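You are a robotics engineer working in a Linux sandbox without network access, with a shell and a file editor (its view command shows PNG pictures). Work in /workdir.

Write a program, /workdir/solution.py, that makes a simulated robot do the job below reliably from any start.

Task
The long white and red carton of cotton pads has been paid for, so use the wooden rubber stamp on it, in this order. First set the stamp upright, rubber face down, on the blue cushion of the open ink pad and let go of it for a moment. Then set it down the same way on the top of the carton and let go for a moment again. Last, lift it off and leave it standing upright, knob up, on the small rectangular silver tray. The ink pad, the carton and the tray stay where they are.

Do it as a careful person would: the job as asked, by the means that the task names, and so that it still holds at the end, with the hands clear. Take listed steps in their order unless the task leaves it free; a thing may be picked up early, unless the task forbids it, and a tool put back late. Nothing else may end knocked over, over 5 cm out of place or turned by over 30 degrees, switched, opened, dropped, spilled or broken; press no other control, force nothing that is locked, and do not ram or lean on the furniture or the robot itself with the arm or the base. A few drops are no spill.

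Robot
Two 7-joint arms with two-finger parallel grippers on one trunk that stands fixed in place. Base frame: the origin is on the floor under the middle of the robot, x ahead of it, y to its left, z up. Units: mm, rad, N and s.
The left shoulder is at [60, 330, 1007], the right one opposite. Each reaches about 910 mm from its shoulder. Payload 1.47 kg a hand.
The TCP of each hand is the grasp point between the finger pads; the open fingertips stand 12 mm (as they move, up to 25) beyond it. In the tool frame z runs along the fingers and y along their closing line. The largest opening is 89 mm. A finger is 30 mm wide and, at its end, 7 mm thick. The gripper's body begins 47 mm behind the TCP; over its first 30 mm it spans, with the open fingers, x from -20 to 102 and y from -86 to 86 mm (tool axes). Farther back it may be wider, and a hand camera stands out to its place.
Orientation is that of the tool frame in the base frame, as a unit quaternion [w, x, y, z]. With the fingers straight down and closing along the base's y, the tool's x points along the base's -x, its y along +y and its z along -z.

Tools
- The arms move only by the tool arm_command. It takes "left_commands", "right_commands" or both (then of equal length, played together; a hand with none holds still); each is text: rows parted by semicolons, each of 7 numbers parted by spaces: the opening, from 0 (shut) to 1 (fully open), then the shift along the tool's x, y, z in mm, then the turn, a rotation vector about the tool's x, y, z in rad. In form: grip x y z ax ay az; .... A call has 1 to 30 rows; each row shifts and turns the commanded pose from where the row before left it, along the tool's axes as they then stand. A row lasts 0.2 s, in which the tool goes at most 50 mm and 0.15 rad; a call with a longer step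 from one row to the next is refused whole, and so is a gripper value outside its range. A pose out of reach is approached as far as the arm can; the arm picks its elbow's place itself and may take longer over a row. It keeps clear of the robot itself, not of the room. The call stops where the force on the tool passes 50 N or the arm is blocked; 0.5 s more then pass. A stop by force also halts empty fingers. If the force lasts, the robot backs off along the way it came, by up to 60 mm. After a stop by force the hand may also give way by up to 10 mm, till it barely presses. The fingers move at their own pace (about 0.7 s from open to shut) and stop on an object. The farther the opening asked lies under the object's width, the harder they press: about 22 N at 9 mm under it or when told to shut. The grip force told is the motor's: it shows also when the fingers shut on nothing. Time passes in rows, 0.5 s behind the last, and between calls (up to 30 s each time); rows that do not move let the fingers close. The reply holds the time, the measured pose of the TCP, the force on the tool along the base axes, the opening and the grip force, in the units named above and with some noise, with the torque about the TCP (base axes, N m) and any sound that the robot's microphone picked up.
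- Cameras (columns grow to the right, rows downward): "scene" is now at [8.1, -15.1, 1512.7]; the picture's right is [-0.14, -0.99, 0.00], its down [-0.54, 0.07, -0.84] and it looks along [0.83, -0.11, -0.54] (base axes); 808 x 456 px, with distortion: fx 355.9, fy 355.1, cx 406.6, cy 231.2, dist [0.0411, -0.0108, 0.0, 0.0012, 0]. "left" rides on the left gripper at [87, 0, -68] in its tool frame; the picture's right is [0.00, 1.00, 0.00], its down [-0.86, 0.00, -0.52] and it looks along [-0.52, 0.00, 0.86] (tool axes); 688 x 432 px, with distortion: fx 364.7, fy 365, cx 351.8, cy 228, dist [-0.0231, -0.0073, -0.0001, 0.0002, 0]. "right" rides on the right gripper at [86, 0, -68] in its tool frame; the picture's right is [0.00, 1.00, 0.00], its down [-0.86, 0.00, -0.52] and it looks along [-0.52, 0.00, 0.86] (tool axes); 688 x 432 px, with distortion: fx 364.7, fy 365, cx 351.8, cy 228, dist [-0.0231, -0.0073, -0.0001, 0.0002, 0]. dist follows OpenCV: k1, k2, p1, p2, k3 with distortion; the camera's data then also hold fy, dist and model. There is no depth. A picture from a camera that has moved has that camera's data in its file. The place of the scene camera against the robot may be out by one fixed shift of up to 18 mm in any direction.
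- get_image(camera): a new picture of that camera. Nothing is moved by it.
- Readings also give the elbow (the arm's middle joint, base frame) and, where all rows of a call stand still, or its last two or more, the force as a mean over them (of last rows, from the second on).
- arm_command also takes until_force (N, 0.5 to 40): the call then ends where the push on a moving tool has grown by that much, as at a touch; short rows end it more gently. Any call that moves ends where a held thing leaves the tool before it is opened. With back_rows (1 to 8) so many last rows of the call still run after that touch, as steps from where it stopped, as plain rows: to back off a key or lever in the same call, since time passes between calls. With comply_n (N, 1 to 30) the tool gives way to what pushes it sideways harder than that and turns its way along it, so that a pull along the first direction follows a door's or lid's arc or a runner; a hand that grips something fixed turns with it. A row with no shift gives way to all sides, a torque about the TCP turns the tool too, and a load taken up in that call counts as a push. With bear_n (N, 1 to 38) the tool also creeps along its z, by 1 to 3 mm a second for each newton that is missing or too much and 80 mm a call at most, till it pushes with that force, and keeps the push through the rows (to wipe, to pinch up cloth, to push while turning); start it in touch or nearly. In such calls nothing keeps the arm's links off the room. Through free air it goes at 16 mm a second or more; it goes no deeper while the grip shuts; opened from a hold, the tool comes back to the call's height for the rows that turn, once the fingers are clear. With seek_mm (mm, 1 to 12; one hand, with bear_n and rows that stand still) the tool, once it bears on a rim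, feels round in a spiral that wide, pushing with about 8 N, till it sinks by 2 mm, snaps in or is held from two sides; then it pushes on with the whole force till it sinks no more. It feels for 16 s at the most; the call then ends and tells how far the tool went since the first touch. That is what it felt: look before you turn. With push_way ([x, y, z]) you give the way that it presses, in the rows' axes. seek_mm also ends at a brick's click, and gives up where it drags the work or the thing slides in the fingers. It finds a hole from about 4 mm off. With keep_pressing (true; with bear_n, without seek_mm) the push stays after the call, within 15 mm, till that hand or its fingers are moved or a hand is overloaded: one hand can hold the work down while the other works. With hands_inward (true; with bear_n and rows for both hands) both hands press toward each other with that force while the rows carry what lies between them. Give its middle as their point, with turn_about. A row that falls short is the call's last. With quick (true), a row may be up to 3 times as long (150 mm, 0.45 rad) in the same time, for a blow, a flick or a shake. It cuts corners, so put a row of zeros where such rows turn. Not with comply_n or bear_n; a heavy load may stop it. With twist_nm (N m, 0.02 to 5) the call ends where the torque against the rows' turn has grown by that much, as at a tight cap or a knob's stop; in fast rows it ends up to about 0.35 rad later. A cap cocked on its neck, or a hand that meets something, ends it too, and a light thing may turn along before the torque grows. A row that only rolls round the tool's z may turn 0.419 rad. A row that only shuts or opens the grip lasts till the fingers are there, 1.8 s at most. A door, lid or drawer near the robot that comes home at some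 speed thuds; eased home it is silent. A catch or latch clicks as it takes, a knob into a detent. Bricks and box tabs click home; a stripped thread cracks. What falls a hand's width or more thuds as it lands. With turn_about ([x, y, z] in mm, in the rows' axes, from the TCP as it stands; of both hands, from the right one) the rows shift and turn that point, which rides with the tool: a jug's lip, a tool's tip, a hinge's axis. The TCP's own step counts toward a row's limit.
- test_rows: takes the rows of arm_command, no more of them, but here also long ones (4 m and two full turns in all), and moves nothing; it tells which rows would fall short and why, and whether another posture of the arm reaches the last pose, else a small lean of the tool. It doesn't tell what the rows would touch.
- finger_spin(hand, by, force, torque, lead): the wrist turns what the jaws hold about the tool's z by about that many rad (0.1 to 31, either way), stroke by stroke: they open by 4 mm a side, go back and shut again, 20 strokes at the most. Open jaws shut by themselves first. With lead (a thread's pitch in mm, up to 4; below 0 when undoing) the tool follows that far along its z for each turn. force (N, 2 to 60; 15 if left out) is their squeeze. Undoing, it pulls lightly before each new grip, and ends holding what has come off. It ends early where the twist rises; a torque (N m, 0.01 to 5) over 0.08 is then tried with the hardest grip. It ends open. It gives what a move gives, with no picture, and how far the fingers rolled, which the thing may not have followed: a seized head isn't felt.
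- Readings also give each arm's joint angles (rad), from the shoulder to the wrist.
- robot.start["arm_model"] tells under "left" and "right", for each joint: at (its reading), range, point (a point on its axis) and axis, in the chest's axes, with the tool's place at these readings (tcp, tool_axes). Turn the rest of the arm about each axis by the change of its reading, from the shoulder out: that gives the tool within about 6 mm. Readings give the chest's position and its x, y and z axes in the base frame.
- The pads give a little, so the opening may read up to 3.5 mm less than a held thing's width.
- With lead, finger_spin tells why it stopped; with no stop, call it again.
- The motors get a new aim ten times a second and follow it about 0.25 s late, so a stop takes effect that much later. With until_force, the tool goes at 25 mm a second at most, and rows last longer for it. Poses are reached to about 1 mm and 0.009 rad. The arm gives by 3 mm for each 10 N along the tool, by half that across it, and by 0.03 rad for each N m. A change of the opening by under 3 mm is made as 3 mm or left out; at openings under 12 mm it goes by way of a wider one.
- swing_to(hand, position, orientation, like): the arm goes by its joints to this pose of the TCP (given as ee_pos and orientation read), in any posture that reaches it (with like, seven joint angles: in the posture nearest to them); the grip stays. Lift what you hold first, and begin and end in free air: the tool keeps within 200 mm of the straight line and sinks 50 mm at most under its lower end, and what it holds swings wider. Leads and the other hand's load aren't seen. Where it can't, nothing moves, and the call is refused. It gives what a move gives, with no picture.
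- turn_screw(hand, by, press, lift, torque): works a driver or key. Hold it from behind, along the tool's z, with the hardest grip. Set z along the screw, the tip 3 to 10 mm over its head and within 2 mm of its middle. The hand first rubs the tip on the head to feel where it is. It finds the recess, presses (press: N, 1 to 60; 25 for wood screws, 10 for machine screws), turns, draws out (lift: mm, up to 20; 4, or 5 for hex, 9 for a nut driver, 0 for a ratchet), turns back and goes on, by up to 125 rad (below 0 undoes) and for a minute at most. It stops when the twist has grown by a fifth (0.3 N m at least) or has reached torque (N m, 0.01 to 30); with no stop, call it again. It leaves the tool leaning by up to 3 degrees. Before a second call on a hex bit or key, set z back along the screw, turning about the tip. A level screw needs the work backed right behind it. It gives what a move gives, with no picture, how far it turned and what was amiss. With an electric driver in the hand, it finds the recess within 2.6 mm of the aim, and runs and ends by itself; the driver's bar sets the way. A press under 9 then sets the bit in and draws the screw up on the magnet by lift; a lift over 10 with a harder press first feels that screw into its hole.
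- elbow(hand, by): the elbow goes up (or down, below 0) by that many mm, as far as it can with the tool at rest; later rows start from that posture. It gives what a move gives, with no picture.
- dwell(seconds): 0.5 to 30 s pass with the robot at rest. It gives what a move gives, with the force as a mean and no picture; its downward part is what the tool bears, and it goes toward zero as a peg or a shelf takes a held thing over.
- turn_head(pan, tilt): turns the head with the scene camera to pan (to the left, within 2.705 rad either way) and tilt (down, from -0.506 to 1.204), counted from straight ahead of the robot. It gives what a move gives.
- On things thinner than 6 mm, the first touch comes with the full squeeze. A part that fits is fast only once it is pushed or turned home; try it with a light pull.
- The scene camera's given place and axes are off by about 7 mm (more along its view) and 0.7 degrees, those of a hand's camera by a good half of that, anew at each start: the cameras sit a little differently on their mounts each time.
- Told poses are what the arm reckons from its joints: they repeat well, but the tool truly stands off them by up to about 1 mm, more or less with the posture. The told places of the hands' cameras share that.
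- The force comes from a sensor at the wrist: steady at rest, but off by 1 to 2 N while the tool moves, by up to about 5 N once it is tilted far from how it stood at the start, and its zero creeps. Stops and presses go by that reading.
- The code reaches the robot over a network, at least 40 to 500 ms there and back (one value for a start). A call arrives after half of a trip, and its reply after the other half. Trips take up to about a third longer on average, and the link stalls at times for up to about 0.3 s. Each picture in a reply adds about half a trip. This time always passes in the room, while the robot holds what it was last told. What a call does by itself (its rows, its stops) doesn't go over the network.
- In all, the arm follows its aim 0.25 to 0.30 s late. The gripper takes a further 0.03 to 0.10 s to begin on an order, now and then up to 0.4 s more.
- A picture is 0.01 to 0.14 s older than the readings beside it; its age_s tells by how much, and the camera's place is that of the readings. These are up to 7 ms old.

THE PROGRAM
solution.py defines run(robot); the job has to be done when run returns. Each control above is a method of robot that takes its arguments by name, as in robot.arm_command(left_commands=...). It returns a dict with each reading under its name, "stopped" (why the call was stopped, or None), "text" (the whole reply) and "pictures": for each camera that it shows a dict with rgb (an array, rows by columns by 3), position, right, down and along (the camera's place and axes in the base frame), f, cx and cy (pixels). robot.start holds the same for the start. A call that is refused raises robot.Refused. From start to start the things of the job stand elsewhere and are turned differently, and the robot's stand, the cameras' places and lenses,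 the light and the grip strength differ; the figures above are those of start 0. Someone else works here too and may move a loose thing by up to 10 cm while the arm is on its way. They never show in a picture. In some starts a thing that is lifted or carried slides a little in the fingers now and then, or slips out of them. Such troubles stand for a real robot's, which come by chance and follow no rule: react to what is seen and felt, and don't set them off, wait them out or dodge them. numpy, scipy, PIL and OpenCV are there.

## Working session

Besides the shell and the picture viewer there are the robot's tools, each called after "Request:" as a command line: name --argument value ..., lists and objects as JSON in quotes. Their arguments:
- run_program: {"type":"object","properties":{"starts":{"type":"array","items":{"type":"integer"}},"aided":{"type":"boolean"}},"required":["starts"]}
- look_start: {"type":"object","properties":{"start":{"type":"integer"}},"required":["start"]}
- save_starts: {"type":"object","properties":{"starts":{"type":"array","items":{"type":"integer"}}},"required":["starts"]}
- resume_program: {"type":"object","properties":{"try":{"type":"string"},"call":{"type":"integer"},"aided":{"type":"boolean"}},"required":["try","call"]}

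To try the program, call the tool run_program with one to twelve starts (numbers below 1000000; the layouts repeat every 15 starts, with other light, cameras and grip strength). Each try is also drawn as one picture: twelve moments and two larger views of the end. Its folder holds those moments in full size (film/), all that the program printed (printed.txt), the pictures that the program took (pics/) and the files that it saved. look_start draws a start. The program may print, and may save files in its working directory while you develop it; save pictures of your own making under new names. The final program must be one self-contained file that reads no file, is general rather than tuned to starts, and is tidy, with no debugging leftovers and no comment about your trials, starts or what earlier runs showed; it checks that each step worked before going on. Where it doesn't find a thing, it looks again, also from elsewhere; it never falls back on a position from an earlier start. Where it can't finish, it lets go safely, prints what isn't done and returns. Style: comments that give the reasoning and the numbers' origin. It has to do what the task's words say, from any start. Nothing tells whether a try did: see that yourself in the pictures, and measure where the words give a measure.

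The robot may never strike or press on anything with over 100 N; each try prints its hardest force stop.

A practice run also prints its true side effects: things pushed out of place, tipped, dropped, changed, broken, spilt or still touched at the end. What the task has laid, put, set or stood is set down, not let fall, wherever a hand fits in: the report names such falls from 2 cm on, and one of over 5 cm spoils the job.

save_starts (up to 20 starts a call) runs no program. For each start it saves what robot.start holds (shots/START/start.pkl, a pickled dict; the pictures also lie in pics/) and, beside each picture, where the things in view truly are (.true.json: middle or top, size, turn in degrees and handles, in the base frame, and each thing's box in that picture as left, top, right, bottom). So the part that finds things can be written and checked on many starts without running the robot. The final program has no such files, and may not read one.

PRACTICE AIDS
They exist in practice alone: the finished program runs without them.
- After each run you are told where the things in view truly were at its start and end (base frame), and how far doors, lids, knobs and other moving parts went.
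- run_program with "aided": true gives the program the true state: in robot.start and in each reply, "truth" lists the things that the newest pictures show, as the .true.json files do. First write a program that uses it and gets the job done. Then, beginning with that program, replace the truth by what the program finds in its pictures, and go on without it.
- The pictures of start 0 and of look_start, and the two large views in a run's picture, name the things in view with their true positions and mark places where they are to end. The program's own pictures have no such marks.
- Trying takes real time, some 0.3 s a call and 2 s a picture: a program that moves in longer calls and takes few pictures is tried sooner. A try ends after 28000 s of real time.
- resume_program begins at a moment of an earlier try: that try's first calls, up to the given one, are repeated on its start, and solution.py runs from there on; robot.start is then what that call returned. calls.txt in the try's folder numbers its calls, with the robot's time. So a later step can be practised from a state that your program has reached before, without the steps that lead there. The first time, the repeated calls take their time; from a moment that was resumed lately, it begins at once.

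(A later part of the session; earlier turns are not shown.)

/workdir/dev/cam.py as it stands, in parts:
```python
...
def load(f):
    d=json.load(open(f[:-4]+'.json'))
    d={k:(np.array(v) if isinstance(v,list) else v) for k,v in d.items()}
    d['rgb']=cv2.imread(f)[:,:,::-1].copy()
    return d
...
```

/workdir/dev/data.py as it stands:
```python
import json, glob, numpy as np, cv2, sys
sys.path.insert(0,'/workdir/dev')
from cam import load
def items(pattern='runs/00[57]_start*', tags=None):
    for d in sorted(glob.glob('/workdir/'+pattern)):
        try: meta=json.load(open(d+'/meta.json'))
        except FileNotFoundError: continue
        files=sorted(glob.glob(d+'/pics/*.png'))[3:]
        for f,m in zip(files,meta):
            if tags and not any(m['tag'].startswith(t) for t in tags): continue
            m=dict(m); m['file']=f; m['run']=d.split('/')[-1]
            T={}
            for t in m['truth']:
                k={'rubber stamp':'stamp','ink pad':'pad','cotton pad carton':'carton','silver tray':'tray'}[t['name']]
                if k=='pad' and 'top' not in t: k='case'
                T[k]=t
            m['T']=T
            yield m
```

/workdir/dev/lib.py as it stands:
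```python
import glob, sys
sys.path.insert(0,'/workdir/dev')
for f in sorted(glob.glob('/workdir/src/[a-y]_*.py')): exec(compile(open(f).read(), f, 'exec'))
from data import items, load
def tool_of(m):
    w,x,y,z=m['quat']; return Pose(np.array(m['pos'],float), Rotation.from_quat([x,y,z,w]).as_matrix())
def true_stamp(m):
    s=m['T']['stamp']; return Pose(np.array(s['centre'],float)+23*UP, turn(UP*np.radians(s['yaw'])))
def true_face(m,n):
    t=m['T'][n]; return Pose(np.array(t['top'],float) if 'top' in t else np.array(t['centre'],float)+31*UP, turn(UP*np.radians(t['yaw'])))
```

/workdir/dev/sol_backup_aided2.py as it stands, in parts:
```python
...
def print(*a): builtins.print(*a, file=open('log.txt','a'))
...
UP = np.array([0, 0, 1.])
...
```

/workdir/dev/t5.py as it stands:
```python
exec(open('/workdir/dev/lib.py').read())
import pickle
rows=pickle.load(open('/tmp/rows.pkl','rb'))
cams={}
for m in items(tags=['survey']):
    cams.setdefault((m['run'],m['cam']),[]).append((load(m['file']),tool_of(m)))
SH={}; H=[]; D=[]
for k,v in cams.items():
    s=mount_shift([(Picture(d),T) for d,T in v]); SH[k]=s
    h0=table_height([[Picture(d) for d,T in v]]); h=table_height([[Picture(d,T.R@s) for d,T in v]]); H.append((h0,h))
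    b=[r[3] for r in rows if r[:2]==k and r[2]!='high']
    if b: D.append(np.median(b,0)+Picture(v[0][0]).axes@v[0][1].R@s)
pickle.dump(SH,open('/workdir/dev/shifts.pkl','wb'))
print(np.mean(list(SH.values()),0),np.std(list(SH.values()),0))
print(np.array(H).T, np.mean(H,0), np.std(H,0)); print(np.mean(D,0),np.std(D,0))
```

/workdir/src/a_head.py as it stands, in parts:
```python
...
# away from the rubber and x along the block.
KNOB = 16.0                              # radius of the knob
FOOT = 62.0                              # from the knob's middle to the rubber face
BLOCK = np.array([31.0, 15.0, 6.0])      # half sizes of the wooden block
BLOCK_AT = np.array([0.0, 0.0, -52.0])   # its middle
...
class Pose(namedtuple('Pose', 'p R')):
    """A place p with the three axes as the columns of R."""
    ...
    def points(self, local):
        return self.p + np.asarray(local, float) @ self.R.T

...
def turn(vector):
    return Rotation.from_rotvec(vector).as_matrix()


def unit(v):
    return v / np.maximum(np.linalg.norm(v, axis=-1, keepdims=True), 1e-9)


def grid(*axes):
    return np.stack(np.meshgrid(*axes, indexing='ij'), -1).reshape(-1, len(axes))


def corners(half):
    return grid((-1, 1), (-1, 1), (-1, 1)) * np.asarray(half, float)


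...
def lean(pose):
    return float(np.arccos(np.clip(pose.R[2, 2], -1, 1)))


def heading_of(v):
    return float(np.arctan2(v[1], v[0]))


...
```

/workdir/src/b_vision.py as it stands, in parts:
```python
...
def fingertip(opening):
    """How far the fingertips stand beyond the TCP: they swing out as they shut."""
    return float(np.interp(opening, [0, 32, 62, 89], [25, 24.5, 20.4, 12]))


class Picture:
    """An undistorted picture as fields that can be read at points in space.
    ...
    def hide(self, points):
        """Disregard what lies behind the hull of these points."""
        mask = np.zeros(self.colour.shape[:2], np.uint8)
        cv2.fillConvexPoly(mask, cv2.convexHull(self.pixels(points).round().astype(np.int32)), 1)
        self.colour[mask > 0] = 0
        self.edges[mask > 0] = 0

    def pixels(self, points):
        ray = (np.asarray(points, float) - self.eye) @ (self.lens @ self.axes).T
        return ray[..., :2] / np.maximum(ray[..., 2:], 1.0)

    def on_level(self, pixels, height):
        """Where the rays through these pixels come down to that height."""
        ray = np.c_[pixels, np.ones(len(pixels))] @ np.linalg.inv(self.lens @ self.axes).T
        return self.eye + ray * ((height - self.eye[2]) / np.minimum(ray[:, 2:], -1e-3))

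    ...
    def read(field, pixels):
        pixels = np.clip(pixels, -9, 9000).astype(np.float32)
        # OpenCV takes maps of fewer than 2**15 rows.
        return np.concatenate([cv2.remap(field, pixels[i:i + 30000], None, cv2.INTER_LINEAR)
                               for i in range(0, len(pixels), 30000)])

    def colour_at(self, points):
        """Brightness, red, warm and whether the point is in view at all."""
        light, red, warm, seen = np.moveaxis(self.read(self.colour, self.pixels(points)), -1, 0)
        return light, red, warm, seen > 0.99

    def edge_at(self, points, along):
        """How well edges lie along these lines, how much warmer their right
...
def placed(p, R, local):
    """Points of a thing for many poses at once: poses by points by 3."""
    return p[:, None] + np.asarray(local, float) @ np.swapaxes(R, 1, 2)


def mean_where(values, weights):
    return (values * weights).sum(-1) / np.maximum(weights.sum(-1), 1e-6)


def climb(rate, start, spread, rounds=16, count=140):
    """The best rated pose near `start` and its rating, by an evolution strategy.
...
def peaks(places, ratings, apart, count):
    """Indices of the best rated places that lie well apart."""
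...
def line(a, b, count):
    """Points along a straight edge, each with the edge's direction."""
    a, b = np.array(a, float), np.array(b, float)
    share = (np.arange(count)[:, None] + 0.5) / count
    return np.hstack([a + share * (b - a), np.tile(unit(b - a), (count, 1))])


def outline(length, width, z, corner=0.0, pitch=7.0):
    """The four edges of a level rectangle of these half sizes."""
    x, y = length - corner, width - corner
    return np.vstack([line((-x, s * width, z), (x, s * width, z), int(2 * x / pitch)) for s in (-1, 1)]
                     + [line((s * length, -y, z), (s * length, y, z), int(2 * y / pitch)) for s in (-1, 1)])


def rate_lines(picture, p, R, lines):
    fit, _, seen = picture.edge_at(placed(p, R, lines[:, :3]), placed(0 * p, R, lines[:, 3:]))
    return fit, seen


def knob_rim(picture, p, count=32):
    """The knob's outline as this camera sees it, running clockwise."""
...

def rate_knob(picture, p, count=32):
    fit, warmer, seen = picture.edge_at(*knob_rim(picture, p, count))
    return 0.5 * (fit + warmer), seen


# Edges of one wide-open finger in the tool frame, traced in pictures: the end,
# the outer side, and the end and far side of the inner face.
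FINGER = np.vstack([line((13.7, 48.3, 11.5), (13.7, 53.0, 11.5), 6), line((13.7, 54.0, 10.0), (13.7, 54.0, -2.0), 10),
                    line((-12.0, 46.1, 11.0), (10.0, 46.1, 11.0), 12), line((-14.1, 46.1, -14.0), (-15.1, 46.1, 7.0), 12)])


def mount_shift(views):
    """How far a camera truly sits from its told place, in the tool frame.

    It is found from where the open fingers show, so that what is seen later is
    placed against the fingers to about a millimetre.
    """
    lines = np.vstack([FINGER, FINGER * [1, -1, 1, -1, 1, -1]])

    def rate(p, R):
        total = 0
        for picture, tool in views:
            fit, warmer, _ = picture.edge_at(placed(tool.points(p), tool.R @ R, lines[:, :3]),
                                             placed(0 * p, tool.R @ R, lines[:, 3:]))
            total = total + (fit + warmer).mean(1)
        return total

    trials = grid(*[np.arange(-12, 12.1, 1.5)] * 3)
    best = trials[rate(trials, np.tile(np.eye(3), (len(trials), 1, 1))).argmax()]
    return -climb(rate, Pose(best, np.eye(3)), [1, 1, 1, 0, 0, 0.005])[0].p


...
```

```bash
cd /workdir; python - <<'EOF'
s=open('src/b_vision.py').read()
old=s[s.index("FINGER = np.vstack"):s.index("def mount_shift")]
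new='''FINGER = np.vstack([line((13.7, 51.2, 11.5), (13.7, 46.5, 11.5), 6),
                    line((13.7, 52.0, -2.0), (13.7, 52.0, 10.0), 10),
                    line((10.0, 44.4, 11.0), (-12.0, 44.4, 11.0), 12),
                    line((-15.1, 44.4, 7.0), (-14.1, 44.4, -14.0), 12)])


'''
s=s.replace(old,new)
s+='''

def patch(xs, ys, z=0.0):
    return np.array([(x, y, z) for x in xs for y in ys], float)


def ramp(value, low, high):
    return np.clip((value - low) / (high - low), 0, 1)


def rate_colours(picture, name, p, R):
    """How well the colours fit the pad, carton or tray there: about 1 at best."""
    def share(points, measure):
        *colours, seen = picture.colour_at(placed(p, R, points))
        # What is out of view counts as a poor match, so that it is not sought out.
        return ((measure(*colours) * seen).sum(1) + 0.3 * UNSEEN * (~seen).sum(1)) / (seen.sum(1) + UNSEEN * (~seen).sum(1))

    def blue(light, red, warm):
        return ramp(-red - warm, 0.3, 0.55)

    def crimson(light, red, warm):
        return ramp(red - warm, 0.15, 0.4)

    def white(light, red, warm):
        return ramp(-warm, -0.22, -0.1) * ramp(light, 4.6, 5.0) * (1 - blue(light, red, warm))

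    def grey(light, red, warm):
        return ramp(-np.abs(warm - 0.1), -0.22, -0.1) * (1 - crimson(light, red, warm))

    def wood(light, red, warm):
        return ramp(warm, 0.16, 0.3)

    if name == 'pad':       # a blue cushion in a dark rim
        inside = share(patch(np.linspace(-42, 42, 5), (-23, 0, 23)), blue)
        rim = share(outline(53, 34, 2, pitch=22)[:, :3], lambda *c: (1 - blue(*c)) * (1 - wood(*c)))
        return inside * rim
    if name == 'carton':    # a red end, and white beyond it
        end = share(np.vstack([patch((-117, -100, -85, -66), (-19, 19)), patch((-118, -63), (0,))]), crimson)
        rest = share(patch(np.linspace(-50, 116, 7), (-19, 19)), white)
        return end * rest
    inside = share(patch(np.linspace(-52, 52, 5), (-32, 0, 32)), grey)
    return inside * share(outline(75, 55, -4, pitch=24)[:, :3], wood)

UNSEEN = 0.3

# The sharpest edges of each thing, in the frame of its face.
EDGES = {'pad': outline(48, 29, 0, 2, 4),
         'carton': np.vstack([outline(122.5, 24, 0, 1, 6), line((-56, -22, 0), (-56, 22, 0), 6)]),
         'tray': outline(65, 45, 5, 12, 4)}


def rate_place(pictures, name, p, R):
    """Colours and edges together, over the pictures that show the thing."""
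    total, shown = 0, 0
    for picture in pictures:
        fit, seen = rate_lines(picture, p, R, EDGES[name])
        weight = seen.mean(1)
        total = total + weight * rate_colours(picture, name, p, R) * (1 + mean_where(fit, seen)) / 2
        shown = shown + weight
    return total / np.maximum(shown, 0.5)


def find_place(pictures, name, table, near=None, reach=130.0):
    """Pose and rating of the pad's cushion, the carton's top or the tray's floor.

    With `near`, only the surroundings of that point are searched.
    """
    height = table + FACE[name][2]
    turns = turn(np.arange(0, 2 * np.pi if name == 'carton' else np.pi, np.pi / 18)[:, None] * UP)
    guesses = []
    for picture in pictures:
        spots = picture.on_level(grid(np.arange(0, 688, 8.0), np.arange(0, 432, 8.0)), height)
        spots = np.c_[np.unique((spots[:, :2] / 8).round(), axis=0) * 8, np.full(len(np.unique((spots[:, :2] / 8).round(), axis=0)), height)]
        _, _, warm, seen = picture.colour_at(spots[:, None])
        keep = (warm[:, 0] < 0.3) & (np.linalg.norm(spots[:, :2], axis=1) < 1100)
        if near is not None:
            keep &= np.linalg.norm(spots[:, :2] - near[:2], axis=1) < reach
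        if not keep.any():
            continue
        p, R = np.repeat(spots[keep], len(turns), 0), np.tile(turns, (keep.sum(), 1, 1))
        rating = rate_colours(picture, name, p, R)
        guesses += [Pose(p[i], R[i]) for i in peaks(p, rating, 25, 3) if rating[i] > 0.3]
    fits = [climb(lambda p, R: rate_place(pictures, name, p, R), guess, [5, 5, ZS, 0, 0, 0.08], 12, 100) for guess in guesses]
    return max(fits, key=lambda fit: fit[1], default=(None, 0.0))
ZS=3
'''
open('src/b_vision.py','w').write(s)
EOF
python dev/t5.py | tail -4
cat >> dev/lib.py <<'EOF'
import pickle, os, time
SH=pickle.load(open('/workdir/dev/shifts.pkl','rb'))
def pic_of(m):
    T=tool_of(m); P=Picture(load(m['file']),T.R@SH[(m['run'],m['cam'])]); h=m['width']/2; tip=fingertip(m['width'])
    for s in (1,-1):
        P.hide(T.points([(x,s*y,z) for x in (-17,17) for y,z in ((h-1.5,tip+1),(h+9,tip+1),(h-1.5,-25),(h+20,-25))]))
    if m['width']<35 and 'stamp' in m['T']:
        S=true_stamp(m); P.hide(S.points(np.vstack([corners(BLOCK+[3,3,5])+BLOCK_AT,corners([15,15,15])])))
    return P
def wrap(a,per=2*np.pi): return (a+per/2)%per-per/2
EOF
cat > dev/t6.py <<'EOF'
exec(open('/workdir/dev/lib.py').read())
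runs={}
for m in items(tags=['survey']): runs.setdefault(m['run'],[]).append(m)
E={}
for r,ms in runs.items():
    pics=[pic_of(m) for m in ms]; out=r; t0=time.time()
    for n in FACE:
        tr=next(true_face(m,n) for m in ms if n in m['T'])
        f,v=find_place(pics,n,800)
        if f is None: out+=f' {n} NONE'; continue
        e=np.r_[f.p-tr.p,np.degrees(wrap(heading_of(f.R[:,0])-heading_of(tr.R[:,0]),np.pi))]; E.setdefault(n,[]).append(e)
        out+=f' {n} {np.round(e,1).tolist()} {v:.2f}'
    print(out,f'{time.time()-t0:.1f}s')
for n in E: print(n,np.median(E[n],0),np.std(E[n],0))
EOF
python dev/t6.py
```

```text
  802.43530962 800.06571446 801.23654267 802.49895633 801.49394198
  798.31505571 803.68134323 802.06856378 804.27755506 800.75266094
  800.2525357 ]] [805.98333333 801.75031207] [4.51814244 2.42386323]
[0.27857259 0.65271352 6.42529858] [0.49274675 0.76280687 2.16609619]
005_start0 pad [2.7, -2.9, -4.8, 0.0] 1.10 carton [0.2, -4.2, -2.7, -0.4] 1.12 tray [2.3, 0.1, -0.6, -0.1] 1.13 6.0s
005_start1 pad [3.5, 0.2, -4.9, 1.0] 0.82 carton [-1.9, -4.0, -5.8, -0.5] 1.13 tray [0.3, 2.9, -1.0, 0.3] 1.17 5.7s
005_start2 pad [0.6, -1.6, -0.1, -0.2] 1.13 carton [3.4, -3.3, 0.7, 0.1] 0.68 tray [0.7, -4.5, 0.4, -0.5] 1.07 6.2s
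005_start3 pad [1.8, 0.5, 0.3, -0.3] 1.00 carton [0.7, -1.3, -4.5, 0.4] 1.14 tray [0.2, 1.0, -2.0, 0.6] 1.11 5.5s
005_start4 pad [-2.9, 3.5, -2.3, 0.3] 1.06 carton [-0.5, -1.6, -5.2, -0.5] 1.19 tray [-3.6, 3.9, -4.6, -0.2] 1.16 4.8s
005_start5 pad [0.4, -0.2, -4.5, -0.0] 1.04 carton [-0.0, -1.4, -4.9, 0.0] 1.10 tray [-1.8, 1.1, -6.1, 0.9] 1.04 5.6s
005_start7 pad [-3.6, 0.6, 2.9, 0.3] 1.15 carton [2.7, -2.8, -1.3, 0.0] 0.81 tray [-2.5, 3.6, -1.7, -0.5] 1.10 5.3s
005_start8 pad [-1.1, 1.0, -2.9, -0.2] 1.12 carton [-2.4, -1.4, -5.4, -0.1] 1.09 tray [-2.3, 1.5, -5.9, 1.8] 0.95 5.2s
007_start10 pad [-1.7, 0.4, -1.7, 0.3] 1.06 carton [1.5, -1.9, -4.1, 0.6] 1.11 tray [-1.2, -2.1, -2.9, 0.1] 1.11 5.5s
007_start11 pad [-2.5, 0.1, -7.2, 0.5] 1.03 carton [-0.3, -2.0, -6.3, 0.9] 1.14 tray [-1.3, 2.6, -7.1, 0.3] 1.12 5.2s
007_start12 pad [1.4, -1.1, -1.6, 0.0] 0.98 carton [0.0, -2.6, -5.2, 0.4] 1.14 tray [3.8, 0.5, -4.5, -0.5] 1.10 5.4s
007_start13 pad [-0.8, -3.2, -0.5, -0.5] 1.06 carton [-0.6, 0.2, -2.9, 0.0] 1.10 tray [-1.8, -1.2, -2.0, 0.4] 1.14 5.4s
007_start14 pad [0.2, 0.7, -4.4, -0.9] 0.83 carton [-2.2, -1.4, -3.9, -0.2] 1.12 tray [1.5, 0.9, 3.0, -0.9] 0.92 6.0s
007_start20 pad [0.9, 3.8, -2.2, 0.5] 1.10 carton [4.0, 0.7, -7.0, 0.2] 1.01 tray [-2.3, 4.4, -3.4, 0.8] 1.09 4.2s
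007_start21 pad [0.8, -0.5, -3.1, -0.0] 0.97 carton [0.3, 0.9, -6.1, -0.3] 1.09 tray [-1.8, -0.2, -1.6, 0.2] 1.12 4.5s
007_start22 pad [-1.4, 0.4, 2.4, 0.3] 1.16 carton [5.7, -4.3, -0.2, -0.2] 0.87 tray [-1.3, -1.6, 2.7, -0.2] 1.13 4.7s
007_start23 pad [-0.6, 0.5, -4.3, 0.1] 1.08 carton [0.9, -4.2, -6.2, 0.1] 1.10 tray [0.8, 2.0, -6.6, 0.3] 1.12 4.6s
007_start9 pad [-0.9, 2.4, -8.1, -0.0] 1.05 carton [-3.2, -4.0, -5.8, -0.6] 1.10 tray [0.0, 1.3, -1.3, 0.1] 1.07 4.7s
pad [-0.18428738  0.35934148 -2.62182256  0.02076303] [1.84999848 1.76370158 2.86955814 0.41439405]
carton [ 0.12050763 -1.99211371 -5.04579493  0.01293449] [2.25449177 1.62895709 2.11478016 0.38649112]
tray [-1.23264136  1.05803082 -2.00289072  0.16050514] [1.84694417 2.21871987 2.85613371 0.61625922]
```

```bash
cd /workdir; python - <<'EOF'
s=open('src/b_vision.py').read()
old=s[s.index("FINGER = np.vstack"):s.index("def mount_shift")]
new='''FINGER = np.vstack([line((11.5, 52.7, 13.9), (11.5, 47.9, 13.9), 6),
                    line((11.5, 53.6, 0.0), (11.5, 53.6, 12.4), 10),
                    line((7.7, 45.7, 13.4), (-15.0, 45.7, 13.4), 12),
                    line((-18.1, 45.7, 9.3), (-17.1, 45.7, -12.4), 12)])


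'''
new='''FINGER = np.vstack([line((13.7, 52.7, 11.5), (13.7, 47.9, 11.5), 6),
                    line((13.7, 53.6, -2.4), (13.7, 53.6, 10.0), 10),
                    line((9.9, 45.7, 11.0), (-12.8, 45.7, 11.0), 12),
                    line((-15.9, 45.7, 6.9), (-14.9, 45.7, -14.8), 12)])


'''
s=s.replace(old,new)
s+='''

def block_edges(pitch=4.5):
    """Points along the block's edges: place, direction, and both faces' normals."""
    normals = np.vstack([np.eye(3), -np.eye(3)])
    rows = []
    for i, a in enumerate(normals):
        for b in normals[:i]:
            along = np.cross(a, b)
            if along.any():
                middle, half = BLOCK_AT + (a + b) * BLOCK, along * (BLOCK - 1.5)
                points = line(middle - half, middle + half, int(2 * np.abs(half).max() / pitch))
                rows += [[*point, *a, *b] for point in points]
    return np.array(rows)


BLOCK_EDGES = block_edges()


def rate_stamp(pictures, p, R):
    """How well the outlines of knob, neck and block fit: about 1 at best."""
    total, shown = 0, 0
    for picture in pictures:
        knob, seen = rate_knob(picture, p)
        eye = ((picture.eye - p)[:, None] @ R)        # in the stamp's frame
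        sight = BLOCK_EDGES[:, :3] - eye
        first, second = [(sight * BLOCK_EDGES[:, k:k + 3]).sum(-1) < 0 for k in (6, 9)]
        side = unit(np.cross(UP, eye))
        z, radius = np.array(NECK).T[:, :, None]
        slope = np.gradient(radius, z[:, 0], axis=0)
        points = np.concatenate([eye + sight] + [z * UP + s * radius * side for s in (1, -1)], 1)
        along = np.concatenate([0 * sight + BLOCK_EDGES[:, 3:6]] + [-s * UP - slope * side for s in (1, -1)], 1)
        neck = np.ones((len(p), 2 * len(NECK)))
        facing = np.hstack([first | second, neck])
        inward = np.hstack([1.0 * second - first, neck])
        ray = unit(points - eye)
        clear = (np.linalg.norm(np.cross(ray, points), axis=-1) > KNOB + 1) | ((ray * points).sum(-1) < 0)
        length = np.linalg.norm(np.cross(ray, along), axis=-1)
        back = np.swapaxes(R, 1, 2)
        fit, warmer, in_view = picture.edge_at(p[:, None] + points @ back, along @ back)
        lines = (0.65 * fit + 0.35 * inward * warmer - 0.1) * facing * clear * length * in_view
        total = total + (knob * seen).mean(1) * 0.5 + lines.sum(1) / 90
        shown = shown + seen.mean(1)
    return total / np.maximum(shown, 0.7)


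def resting_turns():
    """The ways the stamp can rest on a level top: upright, on the block's long
    side, or on its short side with the knob down; each with its knob's height."""
    headings = turn(np.arange(0, 2 * np.pi, np.pi / 18)[:, None] * UP)
    return [(headings[:18], FOOT), (headings @ turn([np.pi / 2, 0, 0]), KNOB),
            (headings @ turn([0, np.pi / 2 + 0.31, 0]), KNOB)]


def find_stamp(pictures, levels, near=None, reach=130.0):
    """Pose and rating of the stamp, standing or lying on one of these levels."""
    guesses = []
    for picture in pictures:
        for level in levels:
            for height in (FOOT, KNOB):
                spots = picture.on_level(grid(np.arange(4, 688, 3.0), np.arange(4, 432, 3.0)), level + height)
                keep = (picture.colour_at(spots[:, None])[2][:, 0] > 0.15) & (np.linalg.norm(spots[:, :2], axis=1) < 1100)
                if near is not None:
                    keep &= np.linalg.norm(spots[:, :2] - near[:2], axis=1) < reach
                if not keep.any():
                    continue
                spots = spots[keep]
                turns = np.concatenate([each for each, at in resting_turns() if at == height])
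                for i in peaks(spots, rate_knob(picture, spots, 16)[0].mean(1), 12, 4):
                    rating = rate_stamp([picture], np.tile(spots[i], (len(turns), 1)), turns)
                    guesses.append((rating.max(), Pose(spots[i], turns[rating.argmax()])))
    guesses.sort(key=lambda guess: -guess[0])
    fits = [climb(lambda p, R: rate_stamp(pictures, p, R), guess, [2, 2, 3, 0.05, 0.05, 0.08], 14, 100)
            for _, guess in guesses[:4]]
    return max(fits, key=lambda fit: fit[1], default=(None, 0.0))
'''
open('src/b_vision.py','w').write(s)
EOF
python dev/t5.py | grep -v "^  \|^ \["
cat > dev/t7.py <<'EOF'
exec(open('/workdir/dev/lib.py').read())
runs={}
for m in items(tags=['survey']): runs.setdefault(m['run'],[]).append(m)
E=[]
for r,ms in runs.items():
    pics=[pic_of(m) for m in ms]; t0=time.time()
    tr=next(true_stamp(m) for m in ms if 'stamp' in m['T'])
    f,v=find_stamp(pics,[800])
    e=np.r_[f.p-tr.p,np.degrees(wrap(heading_of(f.R[:,0])-heading_of(tr.R[:,0]),np.pi)),np.degrees(lean(f))]; E.append(e)
    # best rival
    for P in pics:
        if ((tr.p-P.eye)@P.axes[2])>0: P.hide(tr.points(corners([45,35,45])+[0,0,-25]))
    g,w=find_stamp(pics,[800])
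    print(r,np.round(e,1).tolist(),f'{v:.2f} rival {w:.2f}',np.round(g.p),f'{time.time()-t0:.1f}s')
EOF
python dev/t7.py
```

```text
[-0.85051499 -0.27631326  0.87043622] [3.24535334 2.61681892 4.09697895]
[[802.4        801.4        805.1        800.3        809.6
[0.26789468 0.01204592 3.35641209] [0.47273542 0.75073419 2.16872793]
005_start0 [0.9, -3.4, 1.6, 1.2, 0.2] 0.53 rival 0.50 [925. 317. 856.] 3.9s
005_start1 [171.1, 785.9, 10.5, 89.6, 35.3] 1.11 rival 0.96 [835. 533. 875.] 4.5s
005_start2 [240.7, 592.4, 7.1, -39.8, 32.6] 0.77 rival 0.66 [781. 621. 872.] 4.3s
005_start3 [317.7, 1018.0, -41.1, 86.9, 117.8] 0.74 rival 0.74 [873. 579. 822.] 4.8s
005_start4 [1.9, 3.1, -2.0, -0.9, 1.1] 0.80 rival 0.74 [924. 274. 863.] 4.9s
005_start5 [-135.1, 1020.1, -48.6, 4.1, 115.8] 0.65 rival 0.61 [524. 665. 816.] 4.0s
005_start7 [-2.5, 1.3, 2.3, -0.7, 1.0] 0.63 rival 0.32 [ 526. -656.  810.] 3.6s
005_start8 [218.2, 930.8, -36.5, 45.0, 114.0] 0.85 rival 0.92 [794. 602. 868.] 3.5s
007_start10 [272.5, 788.7, 13.0, 38.9, 19.3] 0.98 rival 1.04 [839. 542. 867.] 3.7s
007_start11 [307.4, 809.6, -47.1, -48.5, 111.2] 0.93 rival 0.93 [924. 602. 810.] 4.6s
007_start12 [0.1, -1.0, 3.2, -1.1, 0.3] 0.72 rival 0.84 [807. 657. 825.] 4.4s
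007_start13 [-1.4, -1.5, 2.7, 1.7, 4.1] 0.63 rival 0.39 [ 485. -327.  860.] 4.8s
007_start14 [169.4, 810.8, -42.0, 53.5, 114.2] 0.80 rival 0.80 [827. 640. 824.] 3.2s
007_start20 [2.2, 1.1, 1.4, 0.1, 1.7] 0.67 rival 0.53 [ 533. -810.  828.] 3.9s
007_start21 [216.0, 884.0, 11.4, 53.5, 18.8] 0.91 rival 0.85 [836. 538. 870.] 4.7s
007_start22 [-1.4, 0.8, 2.6, 0.3, 0.2] 0.76 rival 0.46 [565. -28. 817.] 3.7s
007_start23 [229.4, 936.2, -41.5, 37.4, 114.5] 0.80 rival 0.78 [834. 647. 815.] 3.5s
007_start9 [-0.3, 0.4, -4.7, -1.7, 0.8] 0.63 rival 0.66 [799. 550. 874.] 4.1s
```

```bash
cd /workdir; cat >> dev/lib.py <<'EOF'
def draw(m,P,S,size=70,zoom=2,crop=True):
    d=load(m['file']); im=cv2.undistort(d['rgb'][:,:,::-1].copy(),P.lens,d['dist'])
    im=cv2.resize(im,None,fx=zoom,fy=zoom,interpolation=cv2.INTER_CUBIC)
    for u in np.vstack([P.pixels(knob_rim(P,S.p[None])[0][0]),P.pixels(S.points(BLOCK_EDGES[:,:3]))]):
        cv2.circle(im,tuple(np.clip((u+.5)*zoom-.5,-99,9999).round().astype(int)),1,(0,255,0),-1)
    if not crop: return im
    u,v=(np.clip(P.pixels(S.points([0,0,-20])),0,[687,431])*zoom).astype(int); s=size*zoom
    return cv2.copyMakeBorder(im,s,s,s,s,cv2.BORDER_CONSTANT)[v:v+2*s,u:u+2*s]
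def sheet(tiles,n,f='/workdir/pics/m.png'):
    tiles=list(tiles)
    while len(tiles)%n: tiles.append(0*tiles[0])
    cv2.imwrite(f,np.vstack([np.hstack(tiles[i:i+n]) for i in range(0,len(tiles),n)]))
EOF
cat > dev/t8.py <<'EOF'
exec(open('/workdir/dev/lib.py').read())
runs={}
for m in items(tags=['survey']): runs.setdefault(m['run'],[]).append(m)
tiles=[]
for r in ['005_start1','005_start3','005_start5','007_start11','007_start13']:
    ms=runs[r]; pics=[pic_of(m) for m in ms]
    f,v=find_stamp(pics,[800]); print([round(float(rate_stamp([P],f.p[None],f.R[None])[0]),2) for P in pics],v)
    tiles+=[draw(m,P,f) for m,P in zip(ms,pics)]
sheet(tiles,4)
EOF
python dev/t8.py
```

```text
[0.29, 0.0, 0.71, 0.0] 1.0002930729331163
[0.09, 0.0, 0.66, 0.0] 0.7416267163479162
[0.65, 0.0, 0.0, 0.0] 0.6539505428135037
[0.0, 0.0, 0.92, 0.0] 0.9248522672678903
[0.0, 0.63, 0.0, 0.62] 0.6268844846260042
```

View /workdir/pics/m.png

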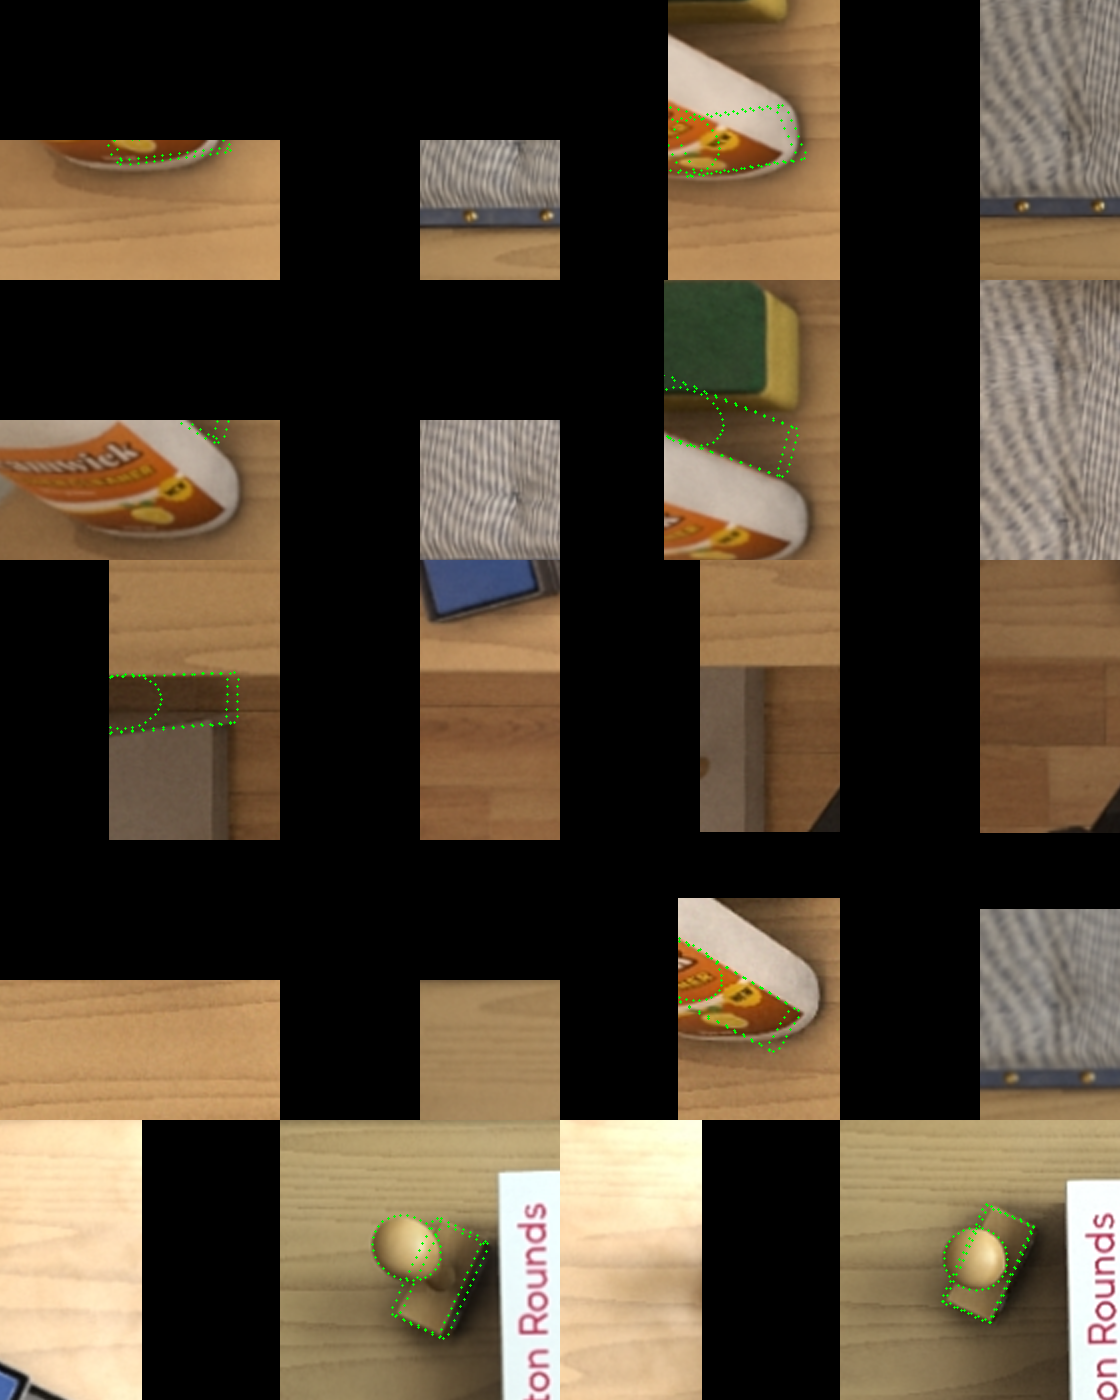

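```bash
cd /workdir; python - <<'EOF'
s=open('src/b_vision.py').read()
old=s[s.index("def rate_knob"):s.index("# Edges of one wide-open")]
new='''def rate_knob(picture, p, count=32):
    """How well a round, wood-coloured knob fits there, and how much of it shows."""
    rim, along = knob_rim(picture, p, count)
    fit, warmer, seen = picture.edge_at(rim, along)
    # Each eighth of the rim has a limited say: two strong straight edges make no knob.
    eighths = np.tanh(SAT * (fit + warmer).reshape(len(p), 8, -1).mean(2))
    _, red, warm, inside = picture.colour_at((0.7 * rim + 0.3 * p[:, None])[:, ::count // 8])
    wooden = mean_where(ramp(warm, 0.15, 0.28) * ramp(-warm, -1.0, -0.8) * ramp(-red, -0.75, -0.55), inside)
    return np.maximum(eighths.mean(1), 0) * wooden, seen.mean(1)

SAT=1.0

'''
s=s.replace(old,new)
old=s[s.index("        lines = (0.65"):s.index("def resting_turns")]
new='''        weight = facing * clear * length
        lines = (np.tanh(SAT * (1.3 * fit + 0.7 * inward * warmer)) * weight).sum(1) / (weight.sum(1) + 20)
        total = total + np.sqrt(knob * np.maximum(lines + 0.05, 0))
        shown = shown + seen
    return total / (shown + 0.15)


'''
s=s.replace(old,new).replace("rate_knob(picture, spots, 16)[0].mean(1)","rate_knob(picture, spots, 16)[0]")
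open('src/b_vision.py','w').write(s)
EOF
python dev/t7.py
```

```text
005_start0 [163.0, 610.9, 1.3, -68.6, 7.7] 0.48 rival 0.48 [923. 315. 861.] 5.3s
005_start1 [-1.5, -0.8, -1.0, 0.5, 1.5] 0.63 rival 0.44 [882. 231. 865.] 5.4s
005_start2 [2.7, 0.5, 8.4, 2.7, 3.8] 0.57 rival 0.43 [844. 330. 811.] 5.5s
005_start3 [0.5, 0.2, 1.3, -0.3, 1.8] 0.61 rival 0.52 [960. -42. 827.] 5.5s
005_start4 [1.4, -0.0, 6.4, -1.2, 0.2] 0.71 rival 0.61 [920. 271. 874.] 5.9s
005_start5 [-0.3, -1.2, -5.4, 0.2, 1.9] 0.68 rival 0.58 [524. 673. 813.] 4.7s
005_start7 [-1.8, 1.3, 1.5, 0.8, 0.8] 0.62 rival 0.38 [881. 286. 814.] 3.8s
005_start8 [-1.5, -2.4, 0.5, -0.5, 2.8] 0.62 rival 0.53 [963.   4. 815.] 3.5s
007_start10 [-0.6, 0.6, 2.1, 0.9, 0.9] 0.66 rival 0.45 [885. 228. 849.] 4.3s
007_start11 [-1.7, -2.0, 0.6, -0.0, 1.0] 0.66 rival 0.63 [923. 230. 869.] 4.0s
007_start12 [0.4, 0.5, 1.9, 0.2, 1.3] 0.67 rival 0.41 [ 486. -782.  864.] 5.0s
007_start13 [-1.3, -1.6, 2.4, 0.9, 3.2] 0.64 rival 0.50 [527. 663. 805.] 5.2s
007_start14 [0.4, 0.6, -0.1, -0.9, 0.6] 0.63 rival 0.48 [359. 180. 841.] 4.9s
007_start20 [2.1, 1.0, -1.1, 0.7, 2.1] 0.67 rival 0.52 [531. 626. 869.] 5.1s
007_start21 [0.2, -0.7, 3.3, 0.9, 2.0] 0.62 rival 0.43 [885. 231. 851.] 4.0s
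007_start22 [-0.5, 0.4, 0.9, 0.2, 0.8] 0.73 rival 0.46 [530. 662. 822.] 3.8s
007_start23 [0.6, -2.0, 1.5, -0.5, 0.7] 0.64 rival 0.41 [832. 280. 836.] 5.0s
007_start9 [-0.3, 0.9, -4.2, -1.2, 0.9] 0.64 rival 0.48 [854. 542. 865.] 4.7s
```

```bash
cd /workdir; cat > dev/t8.py <<'EOF'
exec(open('/workdir/dev/lib.py').read())
runs={}
for m in items(tags=['survey']): runs.setdefault(m['run'],[]).append(m)
tiles=[]
for r in ['005_start0','005_start4','005_start5','007_start11','005_start8','007_start14']:
    ms=runs[r]; pics=[pic_of(m) for m in ms]
    tr=next(true_stamp(m) for m in ms if 'stamp' in m['T'])
    f,v=find_stamp(pics,[800],tr.p,40)
    def show(f):
        rr=[float(rate_stamp([P],f.p[None],f.R[None])[0]) for P in pics]; k=int(np.argmax(rr))
        print(r,np.round(rr,2),[round(float(rate_knob(P,f.p[None])[0][0]),2) for P in pics])
        tiles.append(draw(ms[k],pics[k],f,55))
    show(f)
    for P in pics:
        P.hide(tr.points(corners([45,35,45])+[0,0,-25]))
    show(find_stamp(pics,[800])[0])
sheet(tiles,6)
EOF
python dev/t8.py
```

```text
005_start0 [0.   0.31 0.   0.54] [0.0, 0.22, 0.0, 0.61]
005_start0 [0.   0.   0.48 0.  ] [0.0, 0.0, 0.47, 0.0]
005_start4 [0.   0.67 0.   0.66] [0.0, 0.89, 0.0, 0.87]
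005_start4 [0.   0.   0.61 0.  ] [0.0, 0.0, 0.47, 0.0]
005_start5 [0.   0.65 0.   0.62] [0.0, 0.83, 0.0, 0.8]
005_start5 [0.57 0.   0.   0.  ] [0.39, 0.0, 0.0, 0.0]
007_start11 [0.   0.62 0.   0.62] [0.0, 0.79, 0.0, 0.78]
007_start11 [0.   0.   0.62 0.  ] [0.0, 0.0, 0.47, 0.0]
005_start8 [0.   0.54 0.   0.63] [0.0, 0.62, 0.0, 0.79]
005_start8 [0.   0.   0.47 0.45] [0.0, 0.0, 0.51, 0.51]
007_start14 [0.   0.62 0.53 0.59] [0.0, 0.83, 0.73, 0.72]
007_start14 [0.54 0.   0.28 0.  ] [0.51, 0.0, 0.48, 0.0]
```

View /workdir/pics/m.png

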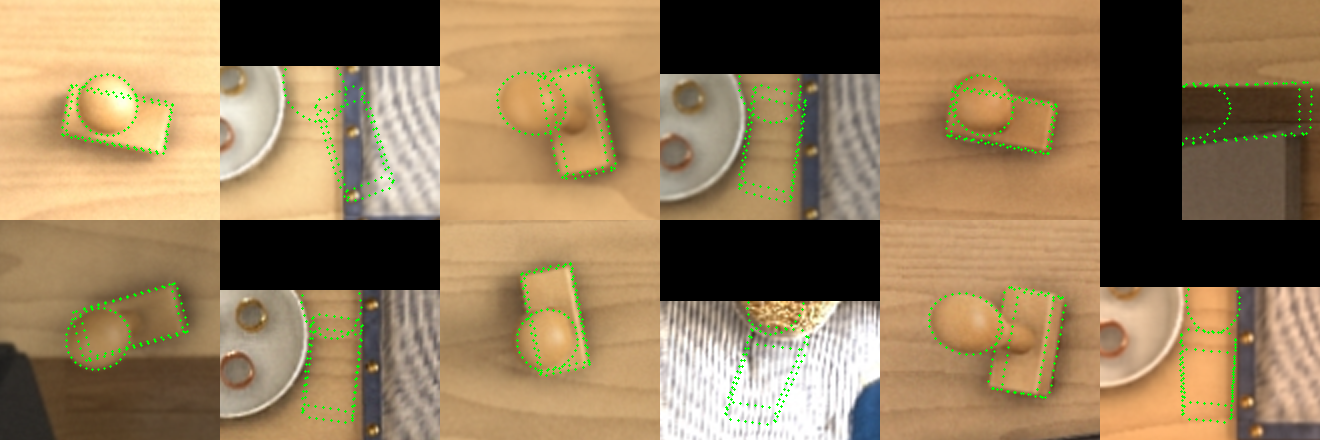

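```bash
cd /workdir; python - <<'EOF'
s=open('src/b_vision.py').read()
s=s.replace('''    return np.maximum(eighths.mean(1), 0) * wooden, seen.mean(1)''','''    ways = (eighths[:, :4] + eighths[:, 4:]) / 2
    return np.maximum(ways.mean(1) + ways.min(1), 0) / 2 * wooden, seen.mean(1)''')
s=s.replace("ramp(warm, 0.15, 0.28) * ramp(-warm","ramp(warm, 0.1, 0.22) * ramp(-warm")
s=s.replace("np.sqrt(knob * np.maximum(lines + 0.05, 0))","(knob + 0.05) * np.maximum(lines + 0.3, 0)")
open('src/b_vision.py','w').write(s)
EOF
python dev/t7.py
```

```text
005_start0 [-0.2, -3.7, 4.3, 1.7, 1.0] 0.39 rival 0.27 [471. 364. 862.] 5.0s
005_start1 [-1.6, -0.7, -0.4, 0.0, 1.5] 0.57 rival 0.32 [ 863. -579.  831.] 4.1s
005_start2 [0.7, 1.2, 7.5, -2.4, 2.6] 0.48 rival 0.38 [ 489. -768.  865.] 4.1s
005_start3 [0.1, -0.2, -1.0, -0.5, 1.6] 0.51 rival 0.37 [959. -47. 824.] 4.3s
005_start4 [1.5, -0.3, 7.2, -1.2, 0.1] 0.79 rival 0.26 [ 920. -540.  804.] 5.0s
005_start5 [-0.0, -1.1, -7.0, 0.3, 1.7] 0.68 rival 0.32 [359. 171. 820.] 4.1s
005_start7 [-2.1, 0.0, -0.1, -0.1, 1.5] 0.41 rival 0.41 [914. 534. 869.] 5.4s
005_start8 [-1.5, -3.8, 2.2, -0.6, 4.0] 0.62 rival 0.42 [962.   6. 811.] 5.0s
007_start10 [-0.9, 0.4, 2.7, 0.9, 0.5] 0.65 rival 0.30 [364. 175. 822.] 3.7s
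007_start11 [-1.2, -1.7, -0.7, -0.6, 1.0] 0.62 rival 0.13 [ 698. -124.  824.] 5.2s
007_start12 [-0.1, -1.5, 4.1, -0.4, 0.5] 0.56 rival 0.37 [ 481. -830.  812.] 4.1s
007_start13 [-1.2, -1.5, 1.9, 0.9, 3.2] 0.66 rival 0.44 [ 875. -541.  798.] 4.5s
007_start14 [0.4, 0.4, 0.2, -0.9, 0.6] 0.59 rival 0.39 [958.   3. 817.] 3.6s
007_start20 [1.8, 1.0, -3.9, 0.9, 2.7] 0.65 rival 0.34 [ 871. -483.  815.] 3.7s
007_start21 [-0.3, 0.4, 4.1, 0.5, 0.9] 0.56 rival 0.28 [439. 342. 819.] 3.7s
007_start22 [-0.1, -0.7, -0.2, 2.6, 1.7] 0.50 rival 0.40 [921. 540. 862.] 4.3s
007_start23 [0.6, -1.5, 1.6, -0.6, 0.2] 0.61 rival 0.39 [921.  32. 887.] 3.4s
007_start9 [1.0, -0.1, -3.6, -1.1, 1.6] 0.52 rival 0.33 [956. -53. 816.] 3.6s
```

```bash
cd /workdir; cat > dev/t9.py <<'EOF'
exec(open('/workdir/dev/lib.py').read())
E={}; tiles=[]
for m in items(tags=sys.argv[1:]):
    if 'stamp' not in m['T'] or m['T']['stamp']['tilt']>2: continue
    P=pic_of(m); tr=true_stamp(m)
    lv=round(tr.p[2]-62)
    f,v=find_stamp([P],[lv],tr.p,130)
    e=np.r_[(f.p-tr.p)@P.axes.T,np.degrees(wrap(heading_of(f.R[:,0])-heading_of(tr.R[:,0]),np.pi)),np.degrees(lean(f)),v]
    P2=pic_of(m); P2.hide(tr.points(corners([38,22,42])+[0,0,-23])); g,w=find_stamp([P2],[lv],tr.p,130)
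    E.setdefault(m['tag'],[]).append(np.r_[e,w])
    if np.abs(e[:2]).max()>2.5 or abs(e[3])>4 or e[4]>6 or v<.45:
        print(m['run'],m['file'][-13:],m['tag'],np.round(e,2).tolist(),round(w,2)); tiles.append(cv2.resize(draw(m,P,f,100),(260,260),interpolation=cv2.INTER_AREA))
for k,v in E.items(): print(k,len(v),'med',np.round(np.median(v,0),2),'sd',np.round(np.std(v,0),2),'min',np.round(np.min(v,0)[5],2),'rival',np.round(np.max(v,0)[6],2))
if tiles: sheet(tiles[:24],6)
EOF
time python dev/t9.py high look set
```

```text
005_start3 053_right.png high [-0.6, -3.23, 8.33, 0.17, 1.51, 0.78] 0.25
005_start8 062_right.png high [-13.08, 1.07, 8.12, 6.83, 7.11, 0.47] 0.33
007_start14 038_right.png high [0.39, 3.32, -8.98, 0.15, 1.35, 0.8] 0.2
high 43 med [ 0.13  0.03  5.82 -0.34  1.49  0.68  0.23] sd [2.2  1.26 4.93 1.26 1.34 0.09 0.06] min 0.47 rival 0.45
look 43 med [ 0.22 -0.04  3.32  0.06  1.3   0.72  0.23] sd [0.61 0.84 3.43 0.77 0.71 0.09 0.07] min 0.46 rival 0.39
set pad 12 med [-0.04 -0.18  1.68 -0.97  2.02  0.81  0.31] sd [0.84 1.04 1.91 1.55 1.01 0.04 0.07] min 0.75 rival 0.44
set carton 12 med [0.68 0.7  5.92 0.08 1.6  0.7  0.23] sd [0.57 0.83 3.39 0.81 0.84 0.11 0.04] min 0.47 rival 0.3
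set tray 11 med [0.07 0.17 4.79 0.02 1.72 0.75 0.21] sd [0.67 1.14 1.59 0.64 0.79 0.08 0.06] min 0.6 rival 0.32
real	1m50.142s
user	1m50.975s
sys	0m1.064s
```

View /workdir/pics/m.png

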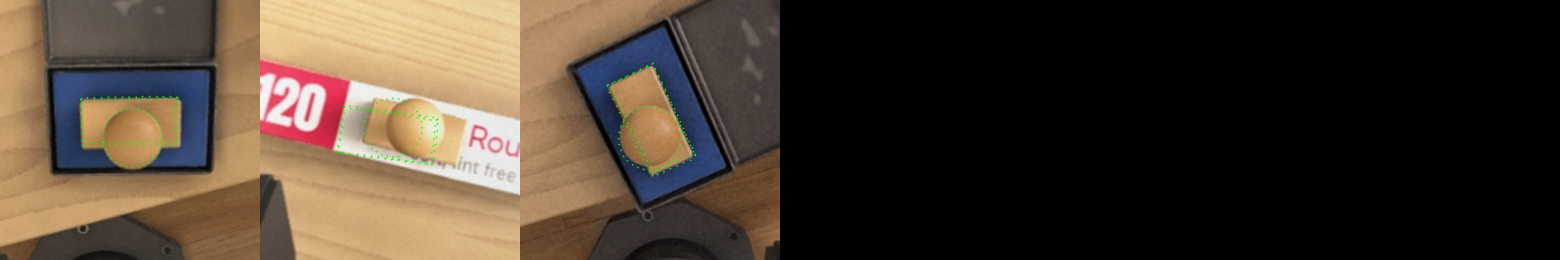

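```bash
cd /workdir; sed -i 's/^KNOB = 16.0 /KNOB = 15.7 /; s/BLOCK = np.array(\[31.0, 15.0, 6.0\])/BLOCK = np.array([30.6, 14.7, 6.0])/' src/a_head.py
sed -i 's/keep = (picture.colour_at(spots\[:, None\])\[2\]\[:, 0\] > 0.15) & (np.linalg.norm(spots\[:, :2\], axis=1) < 1100)/keep = np.linalg.norm(spots[:, :2], axis=1) < 1100/' src/b_vision.py
cat > dev/t10.py <<'EOF'
exec(open('/workdir/dev/lib.py').read())
tiles=[]
for m in items():
    if 'stamp' not in m['T']: continue
    s=m['T']['stamp']
    if not (s['tilt']>10 or m['tag']=='offered' or (m['run']=='005_start8' and '062' in m['file'])): continue
    P=pic_of(m); c=np.array(s['centre'],float); t0=time.time()
    f,v=find_stamp([P],[800] if s['tilt']>10 else [c[2]-39],c,200)
    print(m['run'],m['file'][-13:],m['tag'],s['centre'],s['yaw'],s['tilt'],'|',np.round(f.points([0,0,-23])-c,1),round(np.degrees(heading_of(f.R[:,0]))),round(np.degrees(lean(f))),round(v,2),round(time.time()-t0,1))
    tiles.append(cv2.resize(draw(m,P,f,100),(260,260),interpolation=cv2.INTER_AREA))
sheet(tiles[:24],6)
EOF
time python dev/t10.py
```

```text
005_start0 /073_left.png offered [651.0, 61.0, 927.0] 166.0 0 | [0.2 0.  6.8] 164 0 0.75 0.5
005_start3 024_right.png see pad [569.0, -320.0, 850.0] -136.0 35 | [-42.5  54.1 -16. ] 153 8 0.2 0.5
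005_start3 /090_left.png offered [650.0, 59.0, 928.0] -23.0 0 | [ 1.1 -1.3  0.4] 157 1 0.66 0.5
005_start4 /057_left.png set pad [681.0, 249.0, 844.0] -73.0 13 | [-0.4  0.8 -2.9] 107 16 0.8 0.4
005_start5 025_right.png see pad [617.0, -278.0, 816.0] -38.0 89 | [-106.5  129.2    3.3] -95 95 0.23 0.4
005_start5 028_right.png lost [617.0, -278.0, 816.0] -38.0 89 | [ 3.7  5.1 10.7] -38 93 0.52 0.4
005_start7 /025_left.png see pad [685.0, 170.0, 816.0] -70.0 89 | [-1.6  0.2  0.8] 110 92 0.55 0.5
005_start7 /028_left.png lost [685.0, 170.0, 816.0] -70.0 89 | [-2.3  0.9 -1.1] 110 92 0.34 0.4
005_start8 062_right.png high [645.0, -588.0, 901.0] 92.0 0 | [-4.   6.3 -6.8] 101 14 0.55 0.4
005_start8 072_right.png see tray [567.0, 132.0, 816.0] -5.0 90 | [29.6 16.9  4.4] -90 77 0.46 0.3
005_start8 075_right.png lost [567.0, 131.0, 816.0] -4.0 89 | [94.3 90.1 21.7] 5 22 0.19 0.4
007_start10 /078_left.png offered [651.0, 59.0, 929.0] 153.0 1 | [-0.3 -0.   1.7] 153 1 0.74 0.5
007_start12 /077_left.png offered [653.0, 60.0, 928.0] -36.0 0 | [-1.2 -0.7  0.5] 144 1 0.68 0.5
007_start20 025_right.png see pad [630.0, -259.0, 816.0] -21.0 89 | [13.2 84.9 24.2] 6 13 0.38 0.4
007_start20 028_right.png lost [630.0, -259.0, 816.0] -21.0 89 | [ 2.4 10.2 14.8] -21 94 0.47 0.3
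007_start20 031_right.png fallen [630.0, -259.0, 816.0] -21.0 89 | [-5.4 -4.7 22.3] 80 5 0.45 0.4
007_start20 034_right.png fallen [630.0, -259.0, 816.0] -21.0 89 | [ 2.  -0.4  2.2] -20 95 0.47 0.4
007_start20 036_right.png fallen [630.0, -259.0, 816.0] -21.0 89 | [-105.   112.8   23.2] 156 24 0.5 0.5
007_start20 039_right.png fallen [630.0, -259.0, 816.0] -21.0 89 | [1.2 1.7 0.8] -23 96 0.5 0.5
007_start21 024_right.png see pad [680.0, -312.0, 816.0] 87.0 89 | [ 0.2 -0.5 -1.4] 87 89 0.6 0.4
007_start21 028_right.png lost [680.0, -312.0, 816.0] 87.0 89 | [ 0.3 -0.4 -3.4] 86 89 0.37 0.3
007_start21 030_right.png fallen [680.0, -312.0, 816.0] 87.0 89 | [ -1.4   1.  -20.5] 94 93 0.36 0.4
007_start21 032_right.png fallen [680.0, -312.0, 816.0] 87.0 89 | [13.3 -2.9 25.9] 162 16 0.36 0.4
007_start21 035_right.png fallen [680.0, -312.0, 816.0] 87.0 89 | [-0.4 -0.2 -0.7] 86 93 0.46 0.5
007_start21 037_right.png fallen [680.0, -312.0, 816.0] 87.0 89 | [-0.  -0.1 -0.9] 86 91 0.38 0.5
real	0m12.887s
user	0m12.857s
sys	0m0.563s
```

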